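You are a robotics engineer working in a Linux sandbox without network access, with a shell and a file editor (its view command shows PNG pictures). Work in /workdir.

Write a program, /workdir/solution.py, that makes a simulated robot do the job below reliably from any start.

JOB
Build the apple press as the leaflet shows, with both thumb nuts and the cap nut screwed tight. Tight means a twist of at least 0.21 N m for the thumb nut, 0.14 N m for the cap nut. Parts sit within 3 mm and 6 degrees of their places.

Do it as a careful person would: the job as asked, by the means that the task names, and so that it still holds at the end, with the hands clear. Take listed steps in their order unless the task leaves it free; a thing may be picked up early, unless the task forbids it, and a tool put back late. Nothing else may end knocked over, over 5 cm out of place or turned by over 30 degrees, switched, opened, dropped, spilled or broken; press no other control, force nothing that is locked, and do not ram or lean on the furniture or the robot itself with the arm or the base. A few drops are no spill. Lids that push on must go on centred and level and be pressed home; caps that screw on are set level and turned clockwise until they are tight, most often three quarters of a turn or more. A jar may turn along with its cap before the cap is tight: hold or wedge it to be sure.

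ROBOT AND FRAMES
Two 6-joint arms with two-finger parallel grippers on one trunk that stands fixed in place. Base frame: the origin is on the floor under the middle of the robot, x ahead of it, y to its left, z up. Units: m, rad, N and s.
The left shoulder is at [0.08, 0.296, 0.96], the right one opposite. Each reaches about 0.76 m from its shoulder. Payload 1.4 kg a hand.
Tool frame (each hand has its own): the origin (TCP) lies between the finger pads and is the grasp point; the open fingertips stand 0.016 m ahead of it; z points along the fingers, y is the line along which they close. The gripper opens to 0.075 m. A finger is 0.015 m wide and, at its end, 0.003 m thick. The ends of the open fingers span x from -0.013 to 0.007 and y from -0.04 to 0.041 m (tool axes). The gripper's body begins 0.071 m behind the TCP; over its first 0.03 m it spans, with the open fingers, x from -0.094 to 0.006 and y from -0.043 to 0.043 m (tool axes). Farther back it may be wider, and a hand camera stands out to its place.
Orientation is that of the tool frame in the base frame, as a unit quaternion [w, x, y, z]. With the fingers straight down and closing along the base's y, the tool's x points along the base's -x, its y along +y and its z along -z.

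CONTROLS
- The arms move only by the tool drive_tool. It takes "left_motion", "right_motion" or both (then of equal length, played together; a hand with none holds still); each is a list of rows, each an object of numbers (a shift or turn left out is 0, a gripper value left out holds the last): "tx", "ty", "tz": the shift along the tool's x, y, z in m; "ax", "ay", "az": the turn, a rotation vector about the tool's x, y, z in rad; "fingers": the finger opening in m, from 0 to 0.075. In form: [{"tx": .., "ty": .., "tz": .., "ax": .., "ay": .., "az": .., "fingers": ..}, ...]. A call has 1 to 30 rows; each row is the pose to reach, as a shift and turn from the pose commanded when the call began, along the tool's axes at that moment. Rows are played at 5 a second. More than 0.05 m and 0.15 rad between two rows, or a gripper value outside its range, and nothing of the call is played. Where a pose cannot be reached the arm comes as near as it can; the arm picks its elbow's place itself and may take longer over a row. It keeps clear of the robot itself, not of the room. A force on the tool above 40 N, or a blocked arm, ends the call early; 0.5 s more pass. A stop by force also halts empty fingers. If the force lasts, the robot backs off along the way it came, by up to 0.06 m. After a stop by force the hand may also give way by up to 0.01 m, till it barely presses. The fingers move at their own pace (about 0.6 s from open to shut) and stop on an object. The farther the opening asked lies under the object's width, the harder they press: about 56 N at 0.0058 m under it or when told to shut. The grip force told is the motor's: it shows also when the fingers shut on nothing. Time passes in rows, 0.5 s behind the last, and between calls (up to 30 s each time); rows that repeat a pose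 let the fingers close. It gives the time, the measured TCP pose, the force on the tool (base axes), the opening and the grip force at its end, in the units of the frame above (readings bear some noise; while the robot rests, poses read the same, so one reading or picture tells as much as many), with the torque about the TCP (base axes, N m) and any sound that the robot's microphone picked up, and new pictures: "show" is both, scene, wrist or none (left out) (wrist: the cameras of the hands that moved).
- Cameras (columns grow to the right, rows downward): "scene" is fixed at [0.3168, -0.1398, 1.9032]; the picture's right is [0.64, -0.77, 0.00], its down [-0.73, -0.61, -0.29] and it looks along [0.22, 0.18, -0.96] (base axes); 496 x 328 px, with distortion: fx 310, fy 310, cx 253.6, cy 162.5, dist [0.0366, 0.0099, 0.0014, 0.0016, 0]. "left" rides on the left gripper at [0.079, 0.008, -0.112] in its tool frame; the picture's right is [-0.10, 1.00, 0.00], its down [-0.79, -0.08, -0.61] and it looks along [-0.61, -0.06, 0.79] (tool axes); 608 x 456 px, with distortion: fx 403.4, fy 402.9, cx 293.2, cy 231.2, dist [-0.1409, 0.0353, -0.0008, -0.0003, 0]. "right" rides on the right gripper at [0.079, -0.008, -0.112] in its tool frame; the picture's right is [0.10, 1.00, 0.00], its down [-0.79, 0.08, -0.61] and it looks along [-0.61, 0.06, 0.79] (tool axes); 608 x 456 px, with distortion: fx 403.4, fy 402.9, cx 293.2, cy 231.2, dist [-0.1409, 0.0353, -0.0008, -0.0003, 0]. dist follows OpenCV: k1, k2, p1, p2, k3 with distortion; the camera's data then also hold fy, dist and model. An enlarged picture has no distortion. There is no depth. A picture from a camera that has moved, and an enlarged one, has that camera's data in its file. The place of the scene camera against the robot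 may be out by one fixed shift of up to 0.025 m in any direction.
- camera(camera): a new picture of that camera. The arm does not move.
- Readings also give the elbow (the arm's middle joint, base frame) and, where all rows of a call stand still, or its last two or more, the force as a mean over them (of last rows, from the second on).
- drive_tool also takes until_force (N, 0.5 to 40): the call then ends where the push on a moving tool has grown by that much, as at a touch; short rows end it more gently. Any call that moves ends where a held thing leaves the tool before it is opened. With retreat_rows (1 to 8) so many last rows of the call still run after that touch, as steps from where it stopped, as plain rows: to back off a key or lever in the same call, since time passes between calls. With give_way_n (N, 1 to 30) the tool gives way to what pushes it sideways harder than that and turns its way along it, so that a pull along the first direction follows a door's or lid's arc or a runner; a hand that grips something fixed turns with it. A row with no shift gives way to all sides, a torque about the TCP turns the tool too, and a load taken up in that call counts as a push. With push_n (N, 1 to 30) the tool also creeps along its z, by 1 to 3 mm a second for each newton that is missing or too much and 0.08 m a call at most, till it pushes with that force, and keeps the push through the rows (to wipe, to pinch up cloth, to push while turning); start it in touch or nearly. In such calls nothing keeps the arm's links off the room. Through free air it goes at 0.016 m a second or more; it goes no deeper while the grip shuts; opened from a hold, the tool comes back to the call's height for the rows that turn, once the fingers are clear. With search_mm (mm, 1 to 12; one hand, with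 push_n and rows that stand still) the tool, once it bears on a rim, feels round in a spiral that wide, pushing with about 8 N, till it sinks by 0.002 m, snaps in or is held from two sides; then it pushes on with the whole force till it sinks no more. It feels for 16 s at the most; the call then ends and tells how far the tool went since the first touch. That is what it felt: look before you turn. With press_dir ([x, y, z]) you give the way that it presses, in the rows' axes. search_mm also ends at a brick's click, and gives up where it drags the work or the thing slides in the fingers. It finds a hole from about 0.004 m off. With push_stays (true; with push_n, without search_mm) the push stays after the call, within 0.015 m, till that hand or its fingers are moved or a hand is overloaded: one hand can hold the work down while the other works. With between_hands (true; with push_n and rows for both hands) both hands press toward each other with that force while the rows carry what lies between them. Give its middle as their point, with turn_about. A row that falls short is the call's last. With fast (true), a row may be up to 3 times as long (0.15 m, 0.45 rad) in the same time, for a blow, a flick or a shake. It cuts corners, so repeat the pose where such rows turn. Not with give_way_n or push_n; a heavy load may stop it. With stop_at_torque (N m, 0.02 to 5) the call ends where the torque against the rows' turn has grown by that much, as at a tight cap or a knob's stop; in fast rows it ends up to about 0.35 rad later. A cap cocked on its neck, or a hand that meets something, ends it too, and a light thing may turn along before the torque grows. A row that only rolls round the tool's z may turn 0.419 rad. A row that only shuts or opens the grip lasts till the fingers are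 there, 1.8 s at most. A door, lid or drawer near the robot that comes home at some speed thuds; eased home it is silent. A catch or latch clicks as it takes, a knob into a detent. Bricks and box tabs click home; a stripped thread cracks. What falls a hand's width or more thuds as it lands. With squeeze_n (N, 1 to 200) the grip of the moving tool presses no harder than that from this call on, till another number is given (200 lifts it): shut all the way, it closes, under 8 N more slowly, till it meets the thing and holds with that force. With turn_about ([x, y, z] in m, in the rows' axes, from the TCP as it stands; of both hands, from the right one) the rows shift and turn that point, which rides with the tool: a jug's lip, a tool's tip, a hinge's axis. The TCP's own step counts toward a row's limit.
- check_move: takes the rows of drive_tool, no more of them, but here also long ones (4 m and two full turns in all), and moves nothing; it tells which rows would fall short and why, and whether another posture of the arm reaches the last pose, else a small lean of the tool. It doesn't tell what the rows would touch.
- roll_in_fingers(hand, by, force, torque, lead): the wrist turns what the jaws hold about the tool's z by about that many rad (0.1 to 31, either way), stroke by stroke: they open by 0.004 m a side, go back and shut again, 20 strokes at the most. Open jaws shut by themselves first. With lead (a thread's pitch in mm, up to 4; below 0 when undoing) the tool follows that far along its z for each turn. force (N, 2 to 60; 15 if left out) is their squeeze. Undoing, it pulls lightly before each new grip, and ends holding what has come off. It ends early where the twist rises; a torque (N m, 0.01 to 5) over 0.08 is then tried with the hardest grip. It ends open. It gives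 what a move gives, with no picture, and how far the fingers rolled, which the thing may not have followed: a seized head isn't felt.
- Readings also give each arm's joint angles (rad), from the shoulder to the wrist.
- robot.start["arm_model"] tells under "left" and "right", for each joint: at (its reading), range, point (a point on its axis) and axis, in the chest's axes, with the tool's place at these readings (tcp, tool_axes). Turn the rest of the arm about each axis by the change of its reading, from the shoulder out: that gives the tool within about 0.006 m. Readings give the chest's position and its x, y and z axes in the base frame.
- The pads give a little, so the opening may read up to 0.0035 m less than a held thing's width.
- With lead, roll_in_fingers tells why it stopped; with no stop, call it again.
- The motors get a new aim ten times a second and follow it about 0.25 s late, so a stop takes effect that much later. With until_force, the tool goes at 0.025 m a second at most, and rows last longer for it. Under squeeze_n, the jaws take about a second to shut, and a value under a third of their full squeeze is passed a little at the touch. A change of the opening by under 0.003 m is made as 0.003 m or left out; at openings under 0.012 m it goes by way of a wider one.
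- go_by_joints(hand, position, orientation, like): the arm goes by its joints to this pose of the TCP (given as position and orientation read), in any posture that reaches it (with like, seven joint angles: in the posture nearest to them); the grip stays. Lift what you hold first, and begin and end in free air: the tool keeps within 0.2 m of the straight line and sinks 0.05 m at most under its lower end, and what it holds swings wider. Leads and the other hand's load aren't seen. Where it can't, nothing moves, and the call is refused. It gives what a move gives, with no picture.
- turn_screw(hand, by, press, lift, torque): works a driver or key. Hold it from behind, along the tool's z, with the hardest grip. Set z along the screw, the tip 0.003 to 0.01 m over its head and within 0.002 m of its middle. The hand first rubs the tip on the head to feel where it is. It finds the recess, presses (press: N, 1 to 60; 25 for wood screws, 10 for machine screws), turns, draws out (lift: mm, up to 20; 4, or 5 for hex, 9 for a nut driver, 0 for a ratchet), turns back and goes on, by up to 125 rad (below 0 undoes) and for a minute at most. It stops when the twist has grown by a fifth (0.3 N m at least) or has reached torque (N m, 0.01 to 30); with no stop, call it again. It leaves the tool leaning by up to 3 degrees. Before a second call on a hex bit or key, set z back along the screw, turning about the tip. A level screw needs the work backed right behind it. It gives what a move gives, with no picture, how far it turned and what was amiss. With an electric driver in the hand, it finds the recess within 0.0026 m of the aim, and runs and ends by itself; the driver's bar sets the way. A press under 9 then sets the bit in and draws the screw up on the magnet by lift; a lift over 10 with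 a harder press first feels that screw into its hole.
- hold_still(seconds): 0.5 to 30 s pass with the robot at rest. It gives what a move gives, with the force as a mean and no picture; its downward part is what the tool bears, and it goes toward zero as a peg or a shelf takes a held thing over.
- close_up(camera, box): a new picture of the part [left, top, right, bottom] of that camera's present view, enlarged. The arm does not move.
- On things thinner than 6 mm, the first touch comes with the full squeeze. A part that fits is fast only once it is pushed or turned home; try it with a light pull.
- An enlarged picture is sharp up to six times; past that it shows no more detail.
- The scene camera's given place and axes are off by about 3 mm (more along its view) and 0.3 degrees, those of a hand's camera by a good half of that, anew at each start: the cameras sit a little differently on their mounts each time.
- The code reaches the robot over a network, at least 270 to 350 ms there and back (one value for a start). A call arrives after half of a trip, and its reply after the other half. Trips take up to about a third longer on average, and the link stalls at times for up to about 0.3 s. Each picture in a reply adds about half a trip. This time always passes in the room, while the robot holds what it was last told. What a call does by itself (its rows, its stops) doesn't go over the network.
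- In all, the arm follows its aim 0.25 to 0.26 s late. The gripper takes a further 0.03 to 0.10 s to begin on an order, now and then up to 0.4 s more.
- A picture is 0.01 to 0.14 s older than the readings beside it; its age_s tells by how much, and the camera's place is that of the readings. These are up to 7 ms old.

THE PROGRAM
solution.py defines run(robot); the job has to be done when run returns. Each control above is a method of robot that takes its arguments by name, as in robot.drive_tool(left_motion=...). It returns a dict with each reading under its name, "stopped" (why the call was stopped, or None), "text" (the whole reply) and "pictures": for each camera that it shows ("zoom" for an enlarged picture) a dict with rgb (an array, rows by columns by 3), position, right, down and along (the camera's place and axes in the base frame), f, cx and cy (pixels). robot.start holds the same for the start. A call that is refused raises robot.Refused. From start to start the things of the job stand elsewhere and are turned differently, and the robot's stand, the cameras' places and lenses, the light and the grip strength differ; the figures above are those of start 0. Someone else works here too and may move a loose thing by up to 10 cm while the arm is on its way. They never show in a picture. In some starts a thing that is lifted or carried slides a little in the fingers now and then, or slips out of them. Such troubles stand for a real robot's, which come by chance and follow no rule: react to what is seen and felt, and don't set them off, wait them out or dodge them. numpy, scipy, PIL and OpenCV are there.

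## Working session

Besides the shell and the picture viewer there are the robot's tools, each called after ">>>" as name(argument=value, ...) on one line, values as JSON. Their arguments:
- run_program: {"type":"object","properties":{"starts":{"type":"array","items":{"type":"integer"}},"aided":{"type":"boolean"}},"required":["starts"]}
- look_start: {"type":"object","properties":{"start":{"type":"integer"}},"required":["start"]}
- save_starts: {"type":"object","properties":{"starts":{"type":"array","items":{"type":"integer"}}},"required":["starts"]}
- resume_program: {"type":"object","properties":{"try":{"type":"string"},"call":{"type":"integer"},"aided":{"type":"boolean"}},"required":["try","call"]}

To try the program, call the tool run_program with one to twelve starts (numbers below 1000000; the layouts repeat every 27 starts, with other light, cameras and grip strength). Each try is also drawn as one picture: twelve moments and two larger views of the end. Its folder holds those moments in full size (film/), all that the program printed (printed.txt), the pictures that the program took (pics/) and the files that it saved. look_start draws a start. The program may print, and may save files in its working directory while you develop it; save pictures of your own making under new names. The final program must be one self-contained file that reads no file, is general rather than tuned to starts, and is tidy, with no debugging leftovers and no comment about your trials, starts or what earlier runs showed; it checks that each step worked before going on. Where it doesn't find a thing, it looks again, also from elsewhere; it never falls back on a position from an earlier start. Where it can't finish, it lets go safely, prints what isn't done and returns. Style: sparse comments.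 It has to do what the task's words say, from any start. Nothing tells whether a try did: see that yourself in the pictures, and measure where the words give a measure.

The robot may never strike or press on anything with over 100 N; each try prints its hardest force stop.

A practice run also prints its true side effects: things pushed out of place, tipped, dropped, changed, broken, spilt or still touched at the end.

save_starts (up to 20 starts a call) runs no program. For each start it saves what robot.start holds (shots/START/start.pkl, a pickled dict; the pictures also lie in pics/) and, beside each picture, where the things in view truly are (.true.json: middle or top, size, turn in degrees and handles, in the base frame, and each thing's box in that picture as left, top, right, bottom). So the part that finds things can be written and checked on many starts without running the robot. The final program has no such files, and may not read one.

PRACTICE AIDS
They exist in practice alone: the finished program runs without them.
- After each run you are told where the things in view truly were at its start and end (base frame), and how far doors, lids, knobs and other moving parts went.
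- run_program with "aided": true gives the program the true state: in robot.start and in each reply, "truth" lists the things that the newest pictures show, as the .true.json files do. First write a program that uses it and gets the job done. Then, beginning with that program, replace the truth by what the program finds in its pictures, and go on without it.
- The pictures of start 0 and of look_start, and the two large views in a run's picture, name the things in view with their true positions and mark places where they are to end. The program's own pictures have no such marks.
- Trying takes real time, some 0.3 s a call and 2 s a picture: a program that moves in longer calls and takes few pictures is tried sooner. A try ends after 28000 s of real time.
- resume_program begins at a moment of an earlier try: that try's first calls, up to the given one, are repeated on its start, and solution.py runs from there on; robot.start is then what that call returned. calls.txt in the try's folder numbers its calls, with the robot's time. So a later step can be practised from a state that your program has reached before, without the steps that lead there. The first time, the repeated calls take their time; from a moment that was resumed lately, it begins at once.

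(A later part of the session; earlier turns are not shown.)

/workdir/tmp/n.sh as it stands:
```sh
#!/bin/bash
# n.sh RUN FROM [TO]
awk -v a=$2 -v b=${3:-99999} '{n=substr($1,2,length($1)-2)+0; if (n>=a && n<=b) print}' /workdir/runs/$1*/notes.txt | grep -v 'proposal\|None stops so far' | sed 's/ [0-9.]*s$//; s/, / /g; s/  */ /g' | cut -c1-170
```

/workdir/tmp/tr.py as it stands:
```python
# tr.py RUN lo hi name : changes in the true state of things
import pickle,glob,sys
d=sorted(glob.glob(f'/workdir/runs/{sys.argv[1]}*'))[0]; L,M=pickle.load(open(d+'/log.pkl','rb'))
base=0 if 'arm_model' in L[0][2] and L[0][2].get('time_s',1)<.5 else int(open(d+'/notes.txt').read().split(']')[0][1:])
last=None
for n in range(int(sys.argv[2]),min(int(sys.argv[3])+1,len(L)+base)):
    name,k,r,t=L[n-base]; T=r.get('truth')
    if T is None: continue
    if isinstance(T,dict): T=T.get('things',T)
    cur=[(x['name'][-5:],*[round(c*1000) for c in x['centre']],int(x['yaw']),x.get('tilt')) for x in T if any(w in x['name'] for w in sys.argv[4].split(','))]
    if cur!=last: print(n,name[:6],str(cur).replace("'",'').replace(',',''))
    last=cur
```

>>> run_program(starts=[54,55,57,61,70,74,68,69,67,76,77,72], aided=true)

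```text
start 54: the program ran to its end; ended at 336 s after 156 calls; force stops 0; side effects: none; picture: runs/039_start54/film.png
truly, at the start (base frame, m): press stand middle [0.566, 0.017, 0.846], turned -90.0 degrees; socket ring middle [0.656, -0.206, 0.75], turned -86.0 degrees; oak stave middle [0.45, 0.342, 0.805], turned -102.0 degrees; oak stave middle [0.518, 0.328, 0.805], turned -102.0 degrees; oak stave middle [0.44, 0.293, 0.805], turned -102.0 degrees; oak stave middle [0.508, 0.279, 0.805], turned -102.0 degrees; oak stave middle [0.498, 0.23, 0.805], turned -102.0 degrees; oak stave middle [0.43, 0.244, 0.805], turned -102.0 degrees; oak stave middle [0.42, 0.195, 0.805], turned -102.0 degrees; oak stave middle [0.488, 0.181, 0.805], turned -102.0 degrees; basket hoop middle [0.729, -0.4, 0.753], turned -85.0 degrees; pressing plate middle [0.449, -0.183, 0.774], turned -94.0 degrees; press beam middle [0.665, 0.283, 0.808], turned -116.0 degrees; hand wheel middle [0.438, -0.387, 0.747], turned -75.0 degrees; thumb nut middle [0.431, -0.091, 0.748], turned -86.0 degrees; thumb nut middle [0.533, -0.271, 0.748], turned -58.0 degrees
truly, at the end (base frame, m): press stand middle [0.503, 0.026, 0.846], turned -92.0 degrees; socket ring middle [0.505, 0.017, 0.809], turned -45.0 degrees; oak stave middle [0.45, 0.342, 0.805], turned -102.0 degrees; oak stave middle [0.518, 0.328, 0.805], turned -102.0 degrees; oak stave middle [0.44, 0.293, 0.805], turned -102.0 degrees; oak stave middle [0.508, 0.279, 0.805], turned -102.0 degrees; oak stave middle [0.498, 0.23, 0.805], turned -102.0 degrees; oak stave middle [0.43, 0.244, 0.805], turned -102.0 degrees; oak stave middle [0.42, 0.195, 0.805], turned -102.0 degrees; oak stave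 middle [0.488, 0.181, 0.805], turned -102.0 degrees; basket hoop middle [0.729, -0.4, 0.753], turned -85.0 degrees; pressing plate middle [0.449, -0.183, 0.774], turned -94.0 degrees; press beam middle [0.665, 0.283, 0.808], turned -116.0 degrees; hand wheel middle [0.438, -0.387, 0.747], turned -75.0 degrees; thumb nut middle [0.431, -0.091, 0.748], turned -86.0 degrees; thumb nut middle [0.533, -0.271, 0.748], turned -58.0 degrees
[57] 139s SETBACK the ring is not where it was follow
[79] 181s SETBACK the ring is lost recover
[98] 219s SETBACK the ring is lost recover
[117] 256s SETBACK the ring is lost recover
[136] 293s SETBACK the ring is lost recover
[155] 330s SETBACK the ring is lost recover
[155] 330s GAVE UP ring the ring is lost
[156] 336s END ring real 638

start 55: the program ran to its end; ended at 1652 s after 712 calls; force stops 0; side effects: none; picture: runs/039_start55/film.png
truly, at the start (base frame, m): press stand middle [0.64, -0.041, 0.846], turned -93.0 degrees; socket ring middle [0.674, -0.285, 0.75], turned -91.0 degrees; oak stave middle [0.418, 0.318, 0.805], turned -71.0 degrees; oak stave middle [0.484, 0.341, 0.805], turned -71.0 degrees; oak stave middle [0.434, 0.271, 0.805], turned -71.0 degrees; oak stave middle [0.5, 0.294, 0.805], turned -71.0 degrees; oak stave middle [0.516, 0.246, 0.805], turned -71.0 degrees; oak stave middle [0.45, 0.224, 0.805], turned -71.0 degrees; oak stave middle [0.466, 0.176, 0.805], turned -71.0 degrees; oak stave middle [0.533, 0.199, 0.805], turned -71.0 degrees; basket hoop middle [0.693, -0.454, 0.753], turned -115.0 degrees; pressing plate middle [0.455, -0.164, 0.774], turned -94.0 degrees; press beam middle [0.648, 0.222, 0.808], turned -91.0 degrees; hand wheel middle [0.44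, -0.404, 0.747], turned -79.0 degrees; thumb nut middle [0.567, -0.234, 0.748], turned -100.0 degrees; thumb nut middle [0.539, -0.29, 0.748], turned -110.0 degrees
truly, at the end (base frame, m): press stand middle [0.501, -0.014, 0.846], turned -96.0 degrees; socket ring middle [0.512, -0.015, 0.79], turned -51.0 degrees; oak stave middle [0.476, 0.029, 0.835], turned -51.0 degrees; oak stave middle [0.455, -0.008, 0.835], turned 174.0 degrees; oak stave middle [0.506, -0.07, 0.835], turned -96.0 degrees; oak stave middle [0.518, 0.042, 0.835], turned -97.0 degrees; oak stave middle [0.467, -0.05, 0.835], turned -141.0 degrees; oak stave middle [0.547, -0.06, 0.835], turned -51.0 degrees; basket hoop middle [0.511, -0.016, 0.887], turned -97.0 degrees; pressing plate middle [0.511, -0.016, 0.835], turned -99.0 degrees; press beam middle [0.511, -0.015, 0.943], turned -96.0 degrees; hand wheel middle [0.511, -0.015, 0.982], turned -11.0 degrees; thumb nut middle [0.523, 0.082, 0.951], turned 34.0 degrees; thumb nut middle [0.502, -0.113, 0.951], turned 67.0 degrees; cap nut middle [0.511, -0.015, 1.001], turned 121.0 degrees; stave rack middle [0.475, 0.259, 0.753], turned -71.0 degrees
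[337] 722s SETBACK the fingers met something at the plate take
[710] 1641s   wheel [0.0, 0.1, -0.4, -0.1, -0.0, -4.5]
[712] 1652s END clear real 3177

start 57: the program ran to its end; ended at 1663 s after 697 calls; force stops 0; side effects: none; picture: runs/039_start57/film.png
truly, at the start (base frame, m): press stand middle [0.612, 0.012, 0.846], turned -94.0 degrees; socket ring middle [0.707, -0.209, 0.75], turned -93.0 degrees; oak stave middle [0.428, 0.347, 0.805], turned -91.0 degrees; oak stave middle [0.498, 0.346, 0.805], turned -91.0 degrees; oak stave middle [0.427, 0.297, 0.805], turned -91.0 degrees; oak stave middle [0.497, 0.296, 0.805], turned -91.0 degrees; oak stave middle [0.496, 0.246, 0.805], turned -91.0 degrees; oak stave middle [0.426, 0.247, 0.805], turned -91.0 degrees; oak stave middle [0.425, 0.197, 0.805], turned -91.0 degrees; oak stave middle [0.495, 0.196, 0.805], turned -91.0 degrees; basket hoop middle [0.715, -0.399, 0.753], turned -78.0 degrees; pressing plate middle [0.42, -0.14, 0.774], turned -97.0 degrees; press beam middle [0.612, 0.325, 0.808], turned -92.0 degrees; hand wheel middle [0.438, -0.34, 0.747], turned -70.0 degrees; thumb nut middle [0.568, -0.198, 0.748], turned -73.0 degrees; thumb nut middle [0.553, -0.286, 0.748], turned -76.0 degrees
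truly, at the end (base frame, m): press stand middle [0.5, 0.01, 0.846], turned -90.0 degrees; socket ring middle [0.511, 0.011, 0.79], turned -45.0 degrees; oak stave middle [0.511, 0.068, 0.835], turned -90.0 degrees; oak stave middle [0.568, 0.01, 0.835], turned -180.0 degrees; oak stave middle [0.47, 0.051, 0.835], turned -45.0 degrees; oak stave middle [0.551, 0.051, 0.835], turned -135.0 degrees; oak stave middle [0.511, -0.046, 0.835], turned -90.0 degrees; oak stave middle [0.454, 0.011, 0.835], turned -180.0 degrees; oak stave middle [0.471, -0.029, 0.835], turned -135.0 degrees; oak stave middle [0.551, -0.03, 0.835], turned -45.0 degrees; basket hoop middle [0.511, 0.01, 0.887], turned 0.0 degrees; pressing plate middle [0.512, 0.011, 0.835], turned -96.0 degrees; press beam middle [0.511, 0.01, 0.943], turned -90.0 degrees; hand wheel middle [0.51, 0.011, 0.982], turned -5.0 degrees; thumb nut middle [0.512, 0.108, 0.951], turned 74.0 degrees; thumb nut middle [0.511, -0.088, 0.951], turned 103.0 degrees
[55] 129s SETBACK the fingers met something at the ring take
[695] 1654s   wheel [0.1, 0.3, -0.3, -0.0, 0.1, -4.3]
[697] 1663s END clear real 3194

start 61: the program ran to its end; ended at 1612 s after 669 calls; force stops 0; side effects: none; picture: runs/039_start61/film.png
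truly, at the start (base frame, m): press stand middle [0.603, -0.019, 0.846], turned -90.0 degrees; socket ring middle [0.667, -0.221, 0.75], turned -90.0 degrees; oak stave middle [0.448, 0.339, 0.805], turned -91.0 degrees; oak stave middle [0.518, 0.338, 0.805], turned -91.0 degrees; oak stave middle [0.447, 0.289, 0.805], turned -91.0 degrees; oak stave middle [0.517, 0.288, 0.805], turned -91.0 degrees; oak stave middle [0.516, 0.238, 0.805], turned -91.0 degrees; oak stave middle [0.446, 0.239, 0.805], turned -91.0 degrees; oak stave middle [0.445, 0.189, 0.805], turned -91.0 degrees; oak stave middle [0.515, 0.188, 0.805], turned -91.0 degrees; basket hoop middle [0.689, -0.433, 0.753], turned -134.0 degrees; pressing plate middle [0.42, -0.169, 0.774], turned -104.0 degrees; press beam middle [0.672, 0.259, 0.808], turned -121.0 degrees; hand wheel middle [0.442, -0.361, 0.747], turned -75.0 degrees; thumb nut middle [0.555, -0.214, 0.748], turned -88.0 degrees; thumb nut middle [0.553, -0.287, 0.748], turned -97.0 degrees
truly, at the end (base frame, m): press stand middle [0.502, -0.004, 0.846], turned -92.0 degrees; socket ring middle [0.513, -0.004, 0.79], turned -92.0 degrees; oak stave middle [0.455, -0.001, 0.835], turned 178.0 degrees; oak stave middle [0.51, -0.061, 0.835], turned -92.0 degrees; oak stave middle [0.475, 0.037, 0.835], turned -47.0 degrees; oak stave middle [0.554, 0.035, 0.835], turned -137.0 degrees; oak stave middle [0.569, -0.007, 0.835], turned -2.0 degrees; oak stave middle [0.515, 0.053, 0.835], turned -92.0 degrees; oak stave middle [0.471, -0.042, 0.835], turned -137.0 degrees; oak stave middle [0.551, -0.046, 0.835], turned -47.0 degrees; basket hoop middle [0.512, -0.004, 0.887], turned -92.0 degrees; pressing plate middle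 [0.512, -0.005, 0.835], turned -93.0 degrees; press beam middle [0.512, -0.004, 0.943], turned -92.0 degrees; hand wheel middle [0.512, -0.004, 0.982], turned -2.0 degrees; thumb nut middle [0.518, 0.093, 0.951], turned 60.0 degrees; thumb nut middle [0.509, -0.102, 0.951], turned 85.0 degrees
[636] 1541s   wheel [0.1, -0.1, -0.2, -0.2, 0.1, 7.1]
[669] 1612s END clear real 3137

start 70: the program ran to its end; ended at 2424 s after 1076 calls; force stops 2, the hardest at 40 N; side effects: none; picture: runs/039_start70/film.png
truly, at the start (base frame, m): press stand middle [0.563, -0.041, 0.846], turned -81.0 degrees; socket ring middle [0.655, -0.299, 0.75], turned -82.0 degrees; oak stave middle [0.471, 0.349, 0.805], turned -98.0 degrees; oak stave middle [0.541, 0.34, 0.805], turned -98.0 degrees; oak stave middle [0.465, 0.299, 0.805], turned -98.0 degrees; oak stave middle [0.534, 0.29, 0.805], turned -98.0 degrees; oak stave middle [0.527, 0.241, 0.805], turned -98.0 degrees; oak stave middle [0.458, 0.25, 0.805], turned -98.0 degrees; oak stave middle [0.451, 0.2, 0.805], turned -98.0 degrees; oak stave middle [0.521, 0.191, 0.805], turned -98.0 degrees; basket hoop middle [0.742, -0.474, 0.753], turned -97.0 degrees; pressing plate middle [0.438, -0.25, 0.774], turned -84.0 degrees; press beam middle [0.646, 0.254, 0.808], turned -93.0 degrees; hand wheel middle [0.438, -0.393, 0.747], turned -74.0 degrees; thumb nut middle [0.536, -0.238, 0.748], turned -93.0 degrees; thumb nut middle [0.528, -0.285, 0.748], turned -98.0 degrees
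truly, at the end (base frame, m): press stand middle [0.504, -0.014, 0.846], turned -97.0 degrees; socket ring middle [0.516, -0.015, 0.79], turned -52.0 degrees; oak stave middle [0.471, -0.05, 0.835], turned -142.0 degrees; oak stave middle [0.551, -0.059, 0.835], turned 128.0 degrees; oak stave middle [0.523, 0.042, 0.835], turned -97.0 degrees; oak stave middle [0.572, -0.021, 0.835], turned 174.0 degrees; oak stave middle [0.561, 0.02, 0.835], turned -141.0 degrees; oak stave middle [0.481, 0.03, 0.835], turned -52.0 degrees; oak stave middle [0.46, -0.008, 0.835], turned 173.0 degrees; oak stave middle [0.509, -0.072, 0.835], turned -97.0 degrees; basket hoop middle [0.515, -0.015, 0.887], turned -51.0 degrees; pressing plate middle [0.515, -0.015, 0.835], turned -61.0 degrees; press beam middle [0.515, -0.015, 0.943], turned -97.0 degrees; hand wheel middle [0.516, -0.015, 0.982], turned -8.0 degrees; thumb nut middle [0.528, 0.082, 0.951], turned 64.0 degrees; thumb nut middle [0.504, -0.112, 0.951], turned 97.0 degrees
[297] 700s SETBACK the right arm met something follow
[304] 720s SETBACK the hoop is not where it was reach
[633] 1348s   placed hoop [-1.7, 1.7, -0.1, 0.3, -0.1, -0.2]
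[679] 1438s   placed hoop [0.3, 1.7, 0.2, 0.3, -0.1, 0.2]
[685] 1459s SETBACK the fingers met something at the plate take
[1044] 2364s   wheel [-0.2, 0.0, -0.3, -0.3, -0.3, 7.2]
[1076] 2424s END clear real 4425

start 74: the program ran to its end; ended at 1938 s after 820 calls; force stops 0; side effects: none; picture: runs/039_start74/film.png
truly, at the start (base frame, m): press stand middle [0.653, -0.043, 0.846], turned -93.0 degrees; socket ring middle [0.68, -0.282, 0.75], turned -67.0 degrees; oak stave middle [0.446, 0.291, 0.805], turned -73.0 degrees; oak stave middle [0.513, 0.311, 0.805], turned -73.0 degrees; oak stave middle [0.461, 0.243, 0.805], turned -73.0 degrees; oak stave middle [0.528, 0.264, 0.805], turned -73.0 degrees; oak stave middle [0.542, 0.216, 0.805], turned -73.0 degrees; oak stave middle [0.475, 0.195, 0.805], turned -73.0 degrees; oak stave middle [0.49, 0.148, 0.805], turned -73.0 degrees; oak stave middle [0.557, 0.168, 0.805], turned -73.0 degrees; basket hoop middle [0.661, -0.478, 0.753], turned -94.0 degrees; pressing plate middle [0.444, -0.165, 0.774], turned -82.0 degrees; press beam middle [0.681, 0.222, 0.808], turned -107.0 degrees; hand wheel middle [0.436, -0.394, 0.747], turned -72.0 degrees; thumb nut middle [0.544, -0.25, 0.748], turned -58.0 degrees; thumb nut middle [0.425, -0.279, 0.748], turned -88.0 degrees
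truly, at the end (base frame, m): press stand middle [0.501, -0.025, 0.846], turned -98.0 degrees; socket ring middle [0.512, -0.026, 0.79], turned -53.0 degrees; oak stave middle [0.477, 0.019, 0.835], turned -53.0 degrees; oak stave middle [0.557, 0.009, 0.835], turned -143.0 degrees; oak stave middle [0.455, -0.018, 0.835], turned 172.0 degrees; oak stave middle [0.505, -0.082, 0.835], turned -98.0 degrees; oak stave middle [0.568, -0.033, 0.835], turned -8.0 degrees; oak stave middle [0.52, 0.031, 0.835], turned -98.0 degrees; oak stave middle [0.467, -0.06, 0.835], turned -143.0 degrees; oak stave middle [0.546, -0.071, 0.835], turned -53.0 degrees; basket hoop middle [0.511, -0.026, 0.887], turned -8.0 degrees; pressing plate middle [0.511, -0.026, 0.835], turned -75.0 degrees; press beam middle [0.511, -0.026, 0.943], turned -98.0 degrees; hand wheel middle [0.511, -0.026, 0.982], turned -8.0 degrees; thumb nut middle [0.499, -0.123, 0.951], turned 117.0 degrees; thumb nut middle [0.526, 0.071, 0.951], turned 97.0 degrees
REFUSED go_by_joints it found no way there; nothing moved
[551] 1274s SETBACK the thumb nut does not catch its thread screw
[561] 1314s SETBACK the thumb nut is not where it was reach
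[786] 1872s   wheel [-0.1, -0.2, -0.3, -0.4, 0.2, 7.0]
[820] 1937s END clear real 3802

start 68: the program ran to its end; ended at 1784 s after 788 calls; force stops 0; side effects: none; picture: runs/039_start68/film.png
truly, at the start (base frame, m): press stand middle [0.616, -0.036, 0.846], turned -86.0 degrees; socket ring middle [0.67, -0.269, 0.75], turned -105.0 degrees; oak stave middle [0.461, 0.291, 0.805], turned -88.0 degrees; oak stave middle [0.531, 0.294, 0.805], turned -88.0 degrees; oak stave middle [0.463, 0.241, 0.805], turned -88.0 degrees; oak stave middle [0.533, 0.244, 0.805], turned -88.0 degrees; oak stave middle [0.535, 0.194, 0.805], turned -88.0 degrees; oak stave middle [0.465, 0.191, 0.805], turned -88.0 degrees; oak stave middle [0.467, 0.141, 0.805], turned -88.0 degrees; oak stave middle [0.537, 0.144, 0.805], turned -88.0 degrees; basket hoop middle [0.691, -0.441, 0.753], turned -98.0 degrees; pressing plate middle [0.432, -0.202, 0.774], turned -106.0 degrees; press beam middle [0.667, 0.254, 0.808], turned -122.0 degrees; hand wheel middle [0.434, -0.407, 0.747], turned -72.0 degrees; thumb nut middle [0.549, -0.203, 0.748], turned -96.0 degrees; thumb nut middle [0.55, -0.267, 0.748], turned -86.0 degrees
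truly, at the end (base frame, m): press stand middle [0.497, -0.012, 0.846], turned -96.0 degrees; socket ring middle [0.508, -0.013, 0.79], turned -96.0 degrees; oak stave middle [0.472, 0.031, 0.835], turned -51.0 degrees; oak stave middle [0.552, 0.022, 0.835], turned -141.0 degrees; oak stave middle [0.452, -0.007, 0.835], turned 174.0 degrees; oak stave middle [0.503, -0.069, 0.835], turned -96.0 degrees; oak stave middle [0.564, -0.018, 0.835], turned -6.0 degrees; oak stave middle [0.514, 0.044, 0.835], turned -96.0 degrees; oak stave middle [0.464, -0.049, 0.835], turned -141.0 degrees; oak stave middle [0.544, -0.057, 0.835], turned -51.0 degrees; basket hoop middle [0.507, -0.014, 0.887], turned -96.0 degrees; pressing plate middle [0.506, -0.014, 0.835], turned -115.0 degrees; press beam middle [0.508, -0.013, 0.943], turned -96.0 degrees; hand wheel middle [0.507, -0.013, 0.982], turned -6.0 degrees; thumb nut middle [0.519, 0.084, 0.951], turned 98.0 degrees; thumb nut middle [0.498, -0.111, 0.951], turned 80.0 degrees
[297] 629s SETBACK the fingers met something at the hoop take
[351] 736s   placed hoop [-1.0, 1.0, -0.2, -0.0, 0.4, -0.0]
[353] 749s SETBACK the plate is not where it was reach
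[386] 817s   placed plate [-1.4, -2.7, -0.6, 0.1, -0.1, 0.0]
[412] 865s   placed plate [-1.6, -0.7, -0.2, -0.0, -0.1, 0.0]
[753] 1721s   wheel [-0.0, -0.1, -0.3, -0.5, 0.1, 7.2]
[788] 1784s END clear real 3391

start 69: the program ran to its end; ended at 1781 s after 733 calls; force stops 0; side effects: none; picture: runs/039_start69/film.png
truly, at the start (base frame, m): press stand middle [0.615, 0.002, 0.846], turned -81.0 degrees; socket ring middle [0.689, -0.231, 0.75], turned -80.0 degrees; oak stave middle [0.463, 0.356, 0.805], turned -117.0 degrees; oak stave middle [0.526, 0.325, 0.805], turned -117.0 degrees; oak stave middle [0.441, 0.312, 0.805], turned -117.0 degrees; oak stave middle [0.503, 0.28, 0.805], turned -117.0 degrees; oak stave middle [0.481, 0.236, 0.805], turned -117.0 degrees; oak stave middle [0.418, 0.267, 0.805], turned -117.0 degrees; oak stave middle [0.396, 0.222, 0.805], turned -117.0 degrees; oak stave middle [0.458, 0.191, 0.805], turned -117.0 degrees; basket hoop middle [0.656, -0.44, 0.753], turned -117.0 degrees; pressing plate middle [0.375, -0.153, 0.774], turned -95.0 degrees; press beam middle [0.666, 0.289, 0.808], turned -87.0 degrees; hand wheel middle [0.378, -0.365, 0.747], turned -68.0 degrees; thumb nut middle [0.461, -0.154, 0.748], turned -67.0 degrees; thumb nut middle [0.534, -0.192, 0.748], turned -124.0 degrees
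truly, at the end (base frame, m): press stand middle [0.505, -0.007, 0.846], turned -86.0 degrees; socket ring middle [0.516, -0.006, 0.79], turned -41.0 degrees; oak stave middle [0.478, -0.049, 0.835], turned -131.0 degrees; oak stave middle [0.559, -0.043, 0.835], turned 139.0 degrees; oak stave middle [0.511, 0.05, 0.835], turned -86.0 degrees; oak stave middle [0.572, -0.002, 0.835], turned -176.0 degrees; oak stave middle [0.52, -0.062, 0.835], turned -86.0 degrees; oak stave middle [0.459, -0.01, 0.835], turned -175.0 degrees; oak stave middle [0.472, 0.031, 0.835], turned 139.0 degrees; oak stave middle [0.553, 0.037, 0.835], turned -131.0 degrees; basket hoop middle [0.515, -0.007, 0.887], turned -86.0 degrees; pressing plate middle [0.515, -0.007, 0.835], turned -66.0 degrees; press beam middle [0.516, -0.006, 0.943], turned -86.0 degrees; hand wheel middle [0.515, -0.006, 0.982], turned 2.0 degrees; thumb nut middle [0.509, 0.091, 0.951], turned 107.0 degrees; thumb nut middle [0.524, -0.104, 0.951], turned 27.0 degrees
[95] 219s SETBACK the stave is not where it was reach
[309] 716s SETBACK the plate is not where it was reach
[345] 788s   placed plate [-2.1, -1.3, -0.7, -0.1, -0.1, -0.0]
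[372] 837s   placed plate [-2.9, -1.2, -0.5, -0.0, -0.1, -0.0]
[402] 892s   placed plate [-1.6, 0.4, -0.3, -0.1, 0.2, -0.0]
[733] 1781s END clear real 3590

start 67: the program ran to its end; ended at 1660 s after 708 calls; force stops 0; side effects: none; picture: runs/039_start67/film.png
truly, at the start (base frame, m): press stand middle [0.655, -0.006, 0.846], turned -101.0 degrees; socket ring middle [0.659, -0.233, 0.75], turned -94.0 degrees; oak stave middle [0.431, 0.351, 0.805], turned -82.0 degrees; oak stave middle [0.501, 0.361, 0.805], turned -82.0 degrees; oak stave middle [0.438, 0.302, 0.805], turned -82.0 degrees; oak stave middle [0.508, 0.312, 0.805], turned -82.0 degrees; oak stave middle [0.515, 0.262, 0.805], turned -82.0 degrees; oak stave middle [0.445, 0.252, 0.805], turned -82.0 degrees; oak stave middle [0.452, 0.203, 0.805], turned -82.0 degrees; oak stave middle [0.522, 0.213, 0.805], turned -82.0 degrees; basket hoop middle [0.665, -0.405, 0.753], turned -84.0 degrees; pressing plate middle [0.44, -0.168, 0.774], turned -77.0 degrees; press beam middle [0.64, 0.304, 0.808], turned -93.0 degrees; hand wheel middle [0.449, -0.362, 0.747], turned -86.0 degrees; thumb nut middle [0.534, -0.216, 0.748], turned -96.0 degrees; thumb nut middle [0.554, -0.278, 0.748], turned -82.0 degrees
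truly, at the end (base frame, m): press stand middle [0.498, -0.005, 0.846], turned -91.0 degrees; socket ring middle [0.509, -0.005, 0.79], turned -91.0 degrees; oak stave middle [0.469, 0.036, 0.835], turned -46.0 degrees; oak stave middle [0.55, 0.034, 0.835], turned -136.0 degrees; oak stave middle [0.452, -0.003, 0.835], turned 179.0 degrees; oak stave middle [0.508, -0.061, 0.835], turned -91.0 degrees; oak stave middle [0.566, -0.006, 0.835], turned -1.0 degrees; oak stave middle [0.51, 0.052, 0.835], turned -91.0 degrees; oak stave middle [0.468, -0.044, 0.835], turned -136.0 degrees; oak stave middle [0.548, -0.045, 0.835], turned -46.0 degrees; basket hoop middle [0.508, -0.005, 0.887], turned -46.0 degrees; pressing plate middle [0.51, -0.005, 0.835], turned -70.0 degrees; press beam middle [0.509, -0.005, 0.943], turned -91.0 degrees; hand wheel middle [0.509, -0.005, 0.982], turned -1.0 degrees; thumb nut middle [0.512, 0.093, 0.951], turned 51.0 degrees; thumb nut middle [0.508, -0.103, 0.951], turned 88.0 degrees
[319] 706s SETBACK the plate is not where it was follow
[674] 1593s   wheel [-0.0, -0.0, -0.2, -0.3, 0.1, 7.4]
[708] 1660s END clear real 3148

start 76: the program ran to its end; ended at 1834 s after 753 calls; force stops 0; side effects: none; picture: runs/039_start76/film.png
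truly, at the start (base frame, m): press stand middle [0.616, 0.031, 0.846], turned -90.0 degrees; socket ring middle [0.67, -0.177, 0.75], turned -85.0 degrees; oak stave middle [0.444, 0.381, 0.805], turned -93.0 degrees; oak stave middle [0.514, 0.377, 0.805], turned -93.0 degrees; oak stave middle [0.442, 0.331, 0.805], turned -93.0 degrees; oak stave middle [0.512, 0.327, 0.805], turned -93.0 degrees; oak stave middle [0.509, 0.277, 0.805], turned -93.0 degrees; oak stave middle [0.439, 0.281, 0.805], turned -93.0 degrees; oak stave middle [0.436, 0.231, 0.805], turned -93.0 degrees; oak stave middle [0.506, 0.227, 0.805], turned -93.0 degrees; basket hoop middle [0.656, -0.352, 0.753], turned -80.0 degrees; pressing plate middle [0.439, -0.143, 0.774], turned -102.0 degrees; press beam middle [0.766, 0.31, 0.808], turned -82.0 degrees; hand wheel middle [0.448, -0.29, 0.747], turned -81.0 degrees; thumb nut middle [0.534, -0.169, 0.748], turned -108.0 degrees; thumb nut middle [0.54, -0.22, 0.748], turned -90.0 degrees
truly, at the end (base frame, m): press stand middle [0.501, 0.015, 0.846], turned -82.0 degrees; socket ring middle [0.512, 0.017, 0.79], turned -82.0 degrees; oak stave middle [0.478, -0.028, 0.835], turned -127.0 degrees; oak stave middle [0.557, -0.017, 0.835], turned 143.0 degrees; oak stave middle [0.568, 0.025, 0.835], turned -172.0 degrees; oak stave middle [0.546, 0.063, 0.835], turned -127.0 degrees; oak stave middle [0.467, 0.05, 0.835], turned -37.0 degrees; oak stave middle [0.455, 0.01, 0.835], turned -172.0 degrees; oak stave middle [0.52, -0.039, 0.835], turned -82.0 degrees; basket hoop middle [0.511, 0.018, 0.887], turned -37.0 degrees; pressing plate middle [0.513, 0.017, 0.835], turned -110.0 degrees; press beam middle [0.512,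 0.016, 0.943], turned -82.0 degrees; hand wheel middle [0.511, 0.017, 0.982], turned 8.0 degrees; thumb nut middle [0.499, 0.114, 0.951], turned 43.0 degrees; thumb nut middle [0.526, -0.08, 0.951], turned 63.0 degrees; cap nut middle [0.512, 0.016, 1.001], turned 111.0 degrees
[34] 80s SETBACK the stand is not where it was reach
[465] 1100s SETBACK no free way reach
[467] 1138s SETBACK no free way reach
[609] 1510s SETBACK the cap nut is not where it was reach
[712] 1756s   wheel [-0.1, 0.4, -0.2, 0.1, -0.0, 7.8]
[753] 1834s END clear real 3454

start 77: the program ran to its end; ended at 1601 s after 680 calls; force stops 0; side effects: none; picture: runs/039_start77/film.png
truly, at the start (base frame, m): press stand middle [0.593, -0.05, 0.846], turned -91.0 degrees; socket ring middle [0.696, -0.266, 0.75], turned -82.0 degrees; oak stave middle [0.519, 0.34, 0.805], turned -116.0 degrees; oak stave middle [0.582, 0.309, 0.805], turned -116.0 degrees; oak stave middle [0.497, 0.295, 0.805], turned -116.0 degrees; oak stave middle [0.56, 0.264, 0.805], turned -116.0 degrees; oak stave middle [0.538, 0.219, 0.805], turned -116.0 degrees; oak stave middle [0.475, 0.25, 0.805], turned -116.0 degrees; oak stave middle [0.453, 0.205, 0.805], turned -116.0 degrees; oak stave middle [0.516, 0.174, 0.805], turned -116.0 degrees; basket hoop middle [0.646, -0.497, 0.753], turned -89.0 degrees; pressing plate middle [0.448, -0.238, 0.774], turned -102.0 degrees; press beam middle [0.754, 0.123, 0.808], turned -97.0 degrees; hand wheel middle [0.431, -0.385, 0.747], turned -75.0 degrees; thumb nut middle [0.543, -0.254, 0.748], turned -63.0 degrees; thumb nut middle [0.546, -0.323, 0.748], turned -101.0 degrees
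truly, at the end (base frame, m): press stand middle [0.496, -0.021, 0.846], turned -101.0 degrees; socket ring middle [0.507, -0.023, 0.79], turned -56.0 degrees; oak stave middle [0.46, -0.055, 0.835], turned -146.0 degrees; oak stave middle [0.538, -0.069, 0.835], turned 124.0 degrees; oak stave middle [0.562, -0.034, 0.835], turned 168.0 degrees; oak stave middle [0.496, -0.079, 0.835], turned -100.0 degrees; oak stave middle [0.451, -0.012, 0.835], turned 169.0 degrees; oak stave middle [0.474, 0.024, 0.835], turned -56.0 degrees; oak stave middle [0.554, 0.009, 0.835], turned -147.0 degrees; basket hoop middle [0.506, -0.024, 0.887], turned -12.0 degrees; pressing plate middle [0.506, -0.024, 0.835], turned -84.0 degrees; press beam middle [0.507, -0.024, 0.943], turned -101.0 degrees; hand wheel middle [0.507, -0.024, 0.982], turned -11.0 degrees; thumb nut middle [0.526, 0.072, 0.951], turned 96.0 degrees; thumb nut middle [0.488, -0.12, 0.951], turned 91.0 degrees; cap nut middle [0.507, -0.024, 1.001], turned 110.0 degrees
[322] 715s   placed plate [-1.3, 0.6, 0.2, -0.0, 0.0, -0.0]
[647] 1541s   wheel [-0.1, 0.0, -0.3, -0.2, -0.1, 7.3]
[680] 1601s END clear real 3147

start 72: the program ran to its end; ended at 1648 s after 709 calls; force stops 0; side effects: none; picture: runs/039_start72/film.png
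truly, at the start (base frame, m): press stand middle [0.622, -0.055, 0.846], turned -80.0 degrees; socket ring middle [0.71, -0.28, 0.75], turned -102.0 degrees; oak stave middle [0.438, 0.326, 0.805], turned -72.0 degrees; oak stave middle [0.505, 0.348, 0.805], turned -72.0 degrees; oak stave middle [0.453, 0.279, 0.805], turned -72.0 degrees; oak stave middle [0.52, 0.3, 0.805], turned -72.0 degrees; oak stave middle [0.535, 0.253, 0.805], turned -72.0 degrees; oak stave middle [0.469, 0.231, 0.805], turned -72.0 degrees; oak stave middle [0.484, 0.184, 0.805], turned -72.0 degrees; oak stave middle [0.551, 0.205, 0.805], turned -72.0 degrees; basket hoop middle [0.689, -0.468, 0.753], turned -71.0 degrees; pressing plate middle [0.428, -0.219, 0.774], turned -98.0 degrees; press beam middle [0.725, 0.201, 0.808], turned -64.0 degrees; hand wheel middle [0.438, -0.392, 0.747], turned -77.0 degrees; thumb nut middle [0.575, -0.249, 0.748], turned -96.0 degrees; thumb nut middle [0.54, -0.338, 0.748], turned -115.0 degrees
truly, at the end (base frame, m): press stand middle [0.503, -0.023, 0.846], turned -101.0 degrees; socket ring middle [0.514, -0.025, 0.79], turned -101.0 degrees; oak stave middle [0.483, 0.021, 0.835], turned -56.0 degrees; oak stave middle [0.562, 0.006, 0.835], turned -146.0 degrees; oak stave middle [0.458, -0.013, 0.835], turned 169.0 degrees; oak stave middle [0.504, -0.08, 0.835], turned -101.0 degrees; oak stave middle [0.57, -0.036, 0.835], turned -11.0 degrees; oak stave middle [0.526, 0.031, 0.835], turned -101.0 degrees; oak stave middle [0.467, -0.056, 0.835], turned -146.0 degrees; oak stave middle [0.546, -0.072, 0.835], turned -56.0 degrees; basket hoop middle [0.514, -0.024, 0.887], turned -57.0 degrees; pressing plate middle [0.514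, -0.026, 0.835], turned -79.0 degrees; press beam middle [0.515, -0.025, 0.943], turned -101.0 degrees; hand wheel middle [0.515, -0.025, 0.982], turned -11.0 degrees; thumb nut middle [0.534, 0.071, 0.951], turned 66.0 degrees; thumb nut middle [0.496, -0.122, 0.951], turned 75.0 degrees
REFUSED go_by_joints it found no way there; nothing moved
[345] 752s   placed plate [-1.5, 0.2, 0.0, 0.1, -0.0, -0.0]
[675] 1586s   wheel [-0.0, -0.1, -0.2, -0.2, -0.0, 7.0]
[709] 1648s END clear real 3244
```

```bash
cd /workdir; tmp/n.sh 039_start54 44 80 | cut -c1-160 | head -70; python tmp/tr.py 039_start54 44 80 ring,stand
```

```text
[47] 106s see left f403 stand: n=296 q=0.70 s=0.5 ok [-0.4 1.5 0.2 0.1 0.0 0.3]
[47] 106s stand at [507.9 26.1 740.0 0.0 0.0 -91.7] wanted [492.9 26.4 740.0 0.0 0.0 -92.0]
[47] 106s STEP ring
[47] 106s plan right ring cost 1.9 pitch 32 width 20.8 [0. 0.057 0.019]
[49] 115s see right f554 ring: n=370 q=0.79 s=2.7 ok [-0.7 -1.6 0.8 0.1 -0.5 0.0]
[50] 119s reach miss [-0.8 0.6 -2.7] [0.2 0.4 -0.2]
[52] 122s reach miss [ 1.2 -0.2 1.5] [0.2 0.6 -0.1]
[53] 123s closed 20.4 of 20.8 56.1
[56] 137s drive_tool: stopped in row 22 (right hand): the held thing left the tool; the commanded pose is now the measured one stopped in row 22 (right hand): t
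[57] 139s SETBACK the ring is not where it was follow
[63] 152s see right f403 stand: n=290 q=0.70 s=0.9 ok [-1.0 -1.4 -0.1 -0.1 0.0 0.0]
[64] 152s recognise ring q=0.23 s=1.9 share=0.75
[66] 158s see right f403 stand: n=312 q=0.71 s=1.2 ok [-0.8 0.5 0.4 0.2 -0.0 0.1]
[67] 158s recognise ring q=0.01 s=1.5 share=0.96
[69] 164s see right f403 stand: n=275 q=0.74 s=1.0 ok [-0.1 -0.2 0.8 -0.0 0.0 -0.1]
[70] 164s recognise ring q=0.39 s=6.9 share=0.73
[72] 169s see right f403 stand: n=386 q=0.70 s=2.3 ok [-2.3 0.3 0.9 0.0 -0.1 0.2]
[73] 169s recognise ring q=0.01 s=1.3 share=0.96
[75] 175s see right f403 stand: n=318 q=0.72 s=1.2 ok [1.1 0.8 -0.2 -0.1 -0.1 -0.1]
[76] 175s recognise ring q=0.26 s=2.7 share=0.74
[78] 181s see right f403 stand: n=207 q=0.73 s=1.2 ok [-0.2 -0.2 0.5 0.2 0.0 0.1]
[79] 181s recognise ring q=0.01 s=0.9 share=0.96
[79] 181s SETBACK the ring is lost recover
44 drive_ [(stand 503 26 846 -92 0) ( ring 656 -206 750 -86 0)]
53 drive_ [(stand 503 26 846 -92 0) ( ring 656 -207 750 -86 0)]
54 drive_ [(stand 503 26 846 -92 0) ( ring 655 -207 780 -86 0)]
55 drive_ [(stand 503 26 846 -92 0) ( ring 656 -207 782 -86 0)]
56 drive_ [(stand 503 26 846 -92 0) ( ring 505 17 809 -45 4)]
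```

View /workdir/runs/039_start54/film.png

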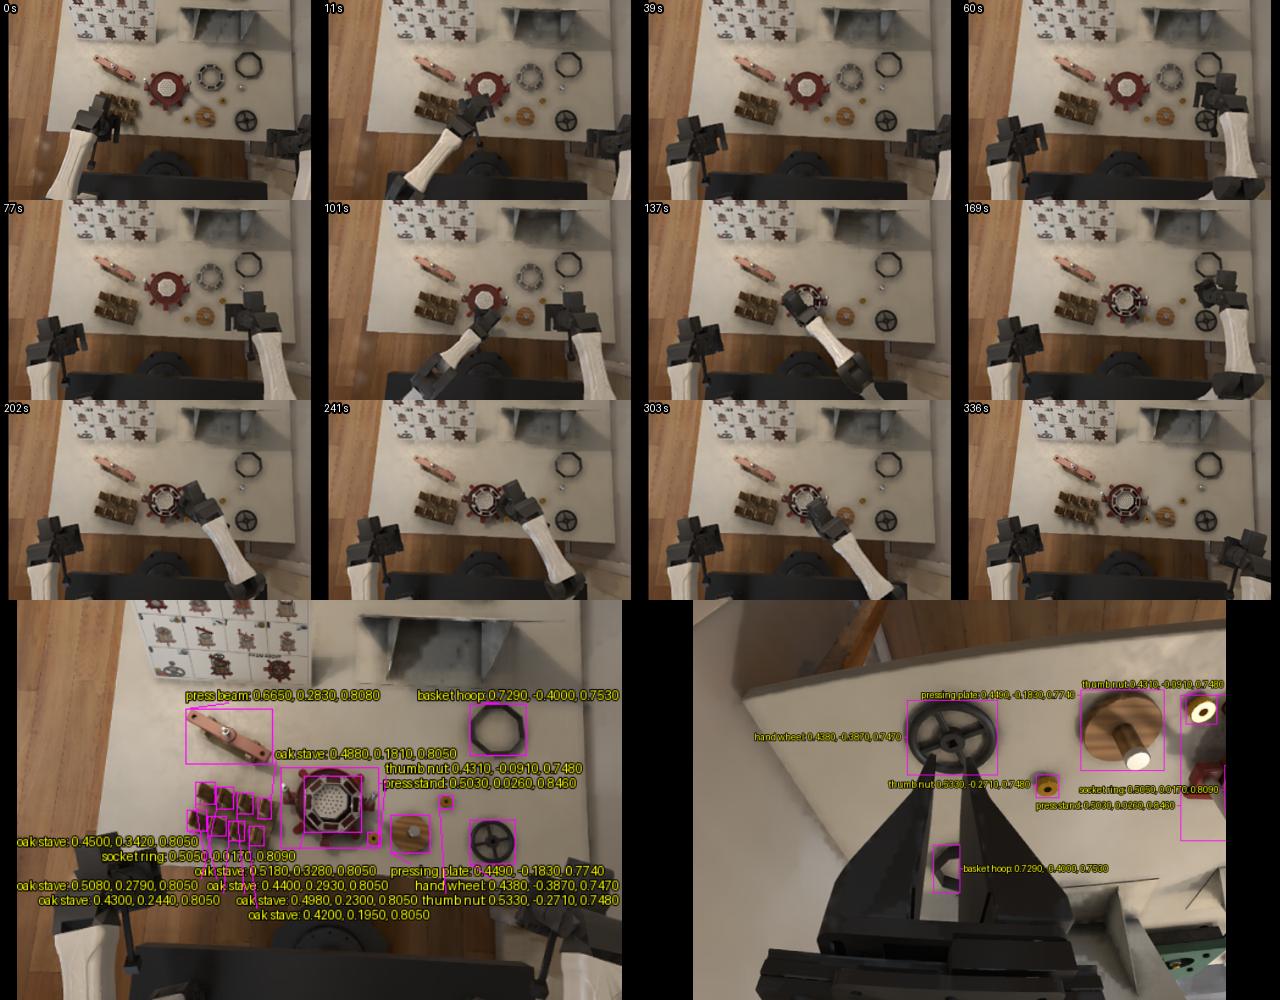

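```bash
cd /workdir; tmp/n.sh 039_start70 283 330 | grep -v "see " | cut -c1-200 | head -70; python tmp/tr.py 039_start70 283 330 hoop,ring
```

```text
[285] 666s error [0.3 0.4 0.4 0.5 -0.2 0.4] sd [0.203 0.484 0.288 0.282 0.137 0.243]
[285] 666s placed stave [0.3 0.4 0.4 0.5 -0.2 0.4]
[285] 666s STEP hoop
[285] 666s plan right hoop cost 3.8 pitch 48 width 2.8 [-0.063 0. 0.025]
[294] 694s reach miss [ -0.6 -4.7 -11.8] [0.5 -0.0 0.1]
[296] 698s reach miss [-6.9 -2.5 1.1] [1.0 1.1 -0.5]
[297] 700s drive_tool: stopped in row 5 (right hand): the force on the tool passed its limit at 40 N (the readings are from after the stop); the commanded pose is now the
[297] 700s SETBACK the right arm met something follow
[299] 702s go_by_joints: stopped (right hand): the force on the tool passed its limit at 40 N (the readings are from after the stop); the commanded pose is now the measur
[301] 712s plan right hoop cost 3.8 pitch 55 width 2.8 [0.044 0.044 0.025]
[304] 720s SETBACK the hoop is not where it was reach
[310] 732s recognise hoop q=0.82 s=3.5 share=0.98
[310] 732s plan right hoop cost 3.3 pitch 48 width 2.8 [-0.063 0. 0.025]
[317] 749s reach miss [-1.2 1.8 0.1] [0.1 0.2 -0.2]
[318] 751s closed 2.6 of 2.8 58.4
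[322] 762s stand by -0.64 [np.float64(0.86) np.float64(0.66) np.float64(0.65) np.float64(0.64)]
[325] 767s error [-1.7 10.0 19.1 3.8 1.5 0.4] sd [0.331 0.406 0.163 0.14 0.132 0.253]
[330] 776s error [-2.9 6.7 16.9 1.3 0.3 0.1] sd [0.298 0.371 0.153 0.133 0.127 0.208]
[330] 776s trim [-3.0 6.8 -0.0 1.4 0.4 0.1] at 1.4
283 drive_ [( ring 515 -15 790 -52 0) ( hoop 742 -474 753 -97 0)]
295 drive_ [( ring 515 -15 790 -52 0) ( hoop 740 -474 753 -98 0)]
297 drive_ [( ring 515 -15 790 -52 0) ( hoop 733 -475 753 -100 0)]
318 drive_ [( ring 515 -15 790 -52 0) ( hoop 734 -475 753 -100 0)]
319 drive_ [( ring 515 -15 790 -52 0) ( hoop 722 -473 759 -100 4)]
321 drive_ [( ring 515 -15 790 -52 0) ( hoop 505 -16 907 -52 4)]
323 drive_ [( ring 515 -15 790 -52 0) ( hoop 505 -15 906 -52 4)]
326 drive_ [( ring 515 -15 790 -52 0) ( hoop 508 -17 904 -52 1)]
330 close_ [( ring 515 -15 790 -52 0) ( hoop 507 -17 904 -52 1)]
```

```bash
cd /workdir; tmp/n.sh 039_start70 330 700 | grep  "swung\|plan\|placed\|stand by\|SETB\|lowered\|hooked\|stopped\|carry" | cut -c1-130 | head -90
```

```text
[353] 824s swung to 7.5 0.5 [-2.0 2.1 14.9 0.6 0.8 -0.7]
[354] 826s swung to 27.5 0.0 [-1.8 3.8 23.5 0.4 0.2 -0.5]
[382] 879s swung to 7.5 0.5 [-2.6 1.4 15.2 0.7 0.3 -0.0]
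[383] 881s swung to 27.5 0.0 [-2.4 4.1 22.9 0.8 -0.1 0.3]
[383] 881s stand by -0.09 [np.float64(0.91) np.float64(0.88) np.float64(0.87) np.float64(0.81)]
[414] 939s swung to 7.5 0.5 [-1.5 0.8 14.5 0.2 0.8 -1.2]
[415] 941s swung to 27.5 0.0 [-2.1 4.0 23.1 0.2 0.4 -0.9]
[417] 945s hooked [9.204 2.957 8.711]
[447] 1001s swung to 7.5 0.5 [-2.9 0.9 15.2 0.8 0.1 0.0]
[448] 1003s swung to 27.5 0.0 [-2.9 3.3 26.8 0.5 -0.6 0.3]
[450] 1006s hooked [9.223 4.954 8.734]
[480] 1062s swung to 7.5 0.5 [-2.3 3.2 15.1 0.4 0.6 -0.4]
[481] 1064s swung to 27.5 0.0 [-1.9 3.0 28.9 -0.5 -0.3 -0.4]
[509] 1116s swung to 7.5 0.5 [-3.1 1.9 14.9 0.4 0.7 -0.6]
[510] 1118s swung to 27.5 0.0 [-3.8 5.4 21.9 0.6 0.3 -0.3]
[538] 1170s swung to 7.5 0.5 [-3.0 1.7 14.6 1.1 0.7 0.0]
[539] 1172s swung to 27.5 0.0 [-3.8 3.6 26.5 0.8 0.1 0.1]
[539] 1172s stand by -0.14 [np.float64(1.01) np.float64(1.0) np.float64(0.89) np.float64(0.82)]
[570] 1233s swung to 7.5 0.5 [-2.5 1.9 16.0 0.5 0.7 -0.2]
[571] 1234s swung to 27.5 0.0 [-1.8 2.9 29.6 -0.3 -0.2 -0.0]
[599] 1289s swung to 7.5 0.5 [-2.6 3.6 2.7 2.2 0.9 0.6]
[627] 1342s swung to 1.0 1.5 [-1.9 2.0 0.5 0.7 0.0 -0.1]
[633] 1348s placed hoop [-1.7 1.7 -0.1 0.3 -0.1 -0.2]
[633] 1348s plan right hoop cost 2.2 pitch 32 width 2.8 [-0.044 -0.044 0.025]
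[646] 1380s stand by 0.61 [np.float64(1.12) np.float64(1.12) np.float64(1.11) np.float64(1.01)]
[662] 1411s swung to 7.5 0.5 [-0.4 0.8 3.0 1.6 0.2 -0.0]
[673] 1432s swung to 1.0 1.5 [0.5 0.7 0.6 -0.0 0.4 0.2]
[679] 1438s placed hoop [0.3 1.7 0.2 0.3 -0.1 0.2]
[679] 1438s plan right plate cost 0.1 pitch 32 width 27.0 [0. 0. 0.064]
[685] 1459s SETBACK the fingers met something at the plate take
[687] 1467s plan right plate cost 0.4 pitch 40 width 27.0 [0. 0. 0.064]
[695] 1490s stand by -0.64 [np.float64(0.98) np.float64(0.98) np.float64(0.87) np.float64(0.64)]
```

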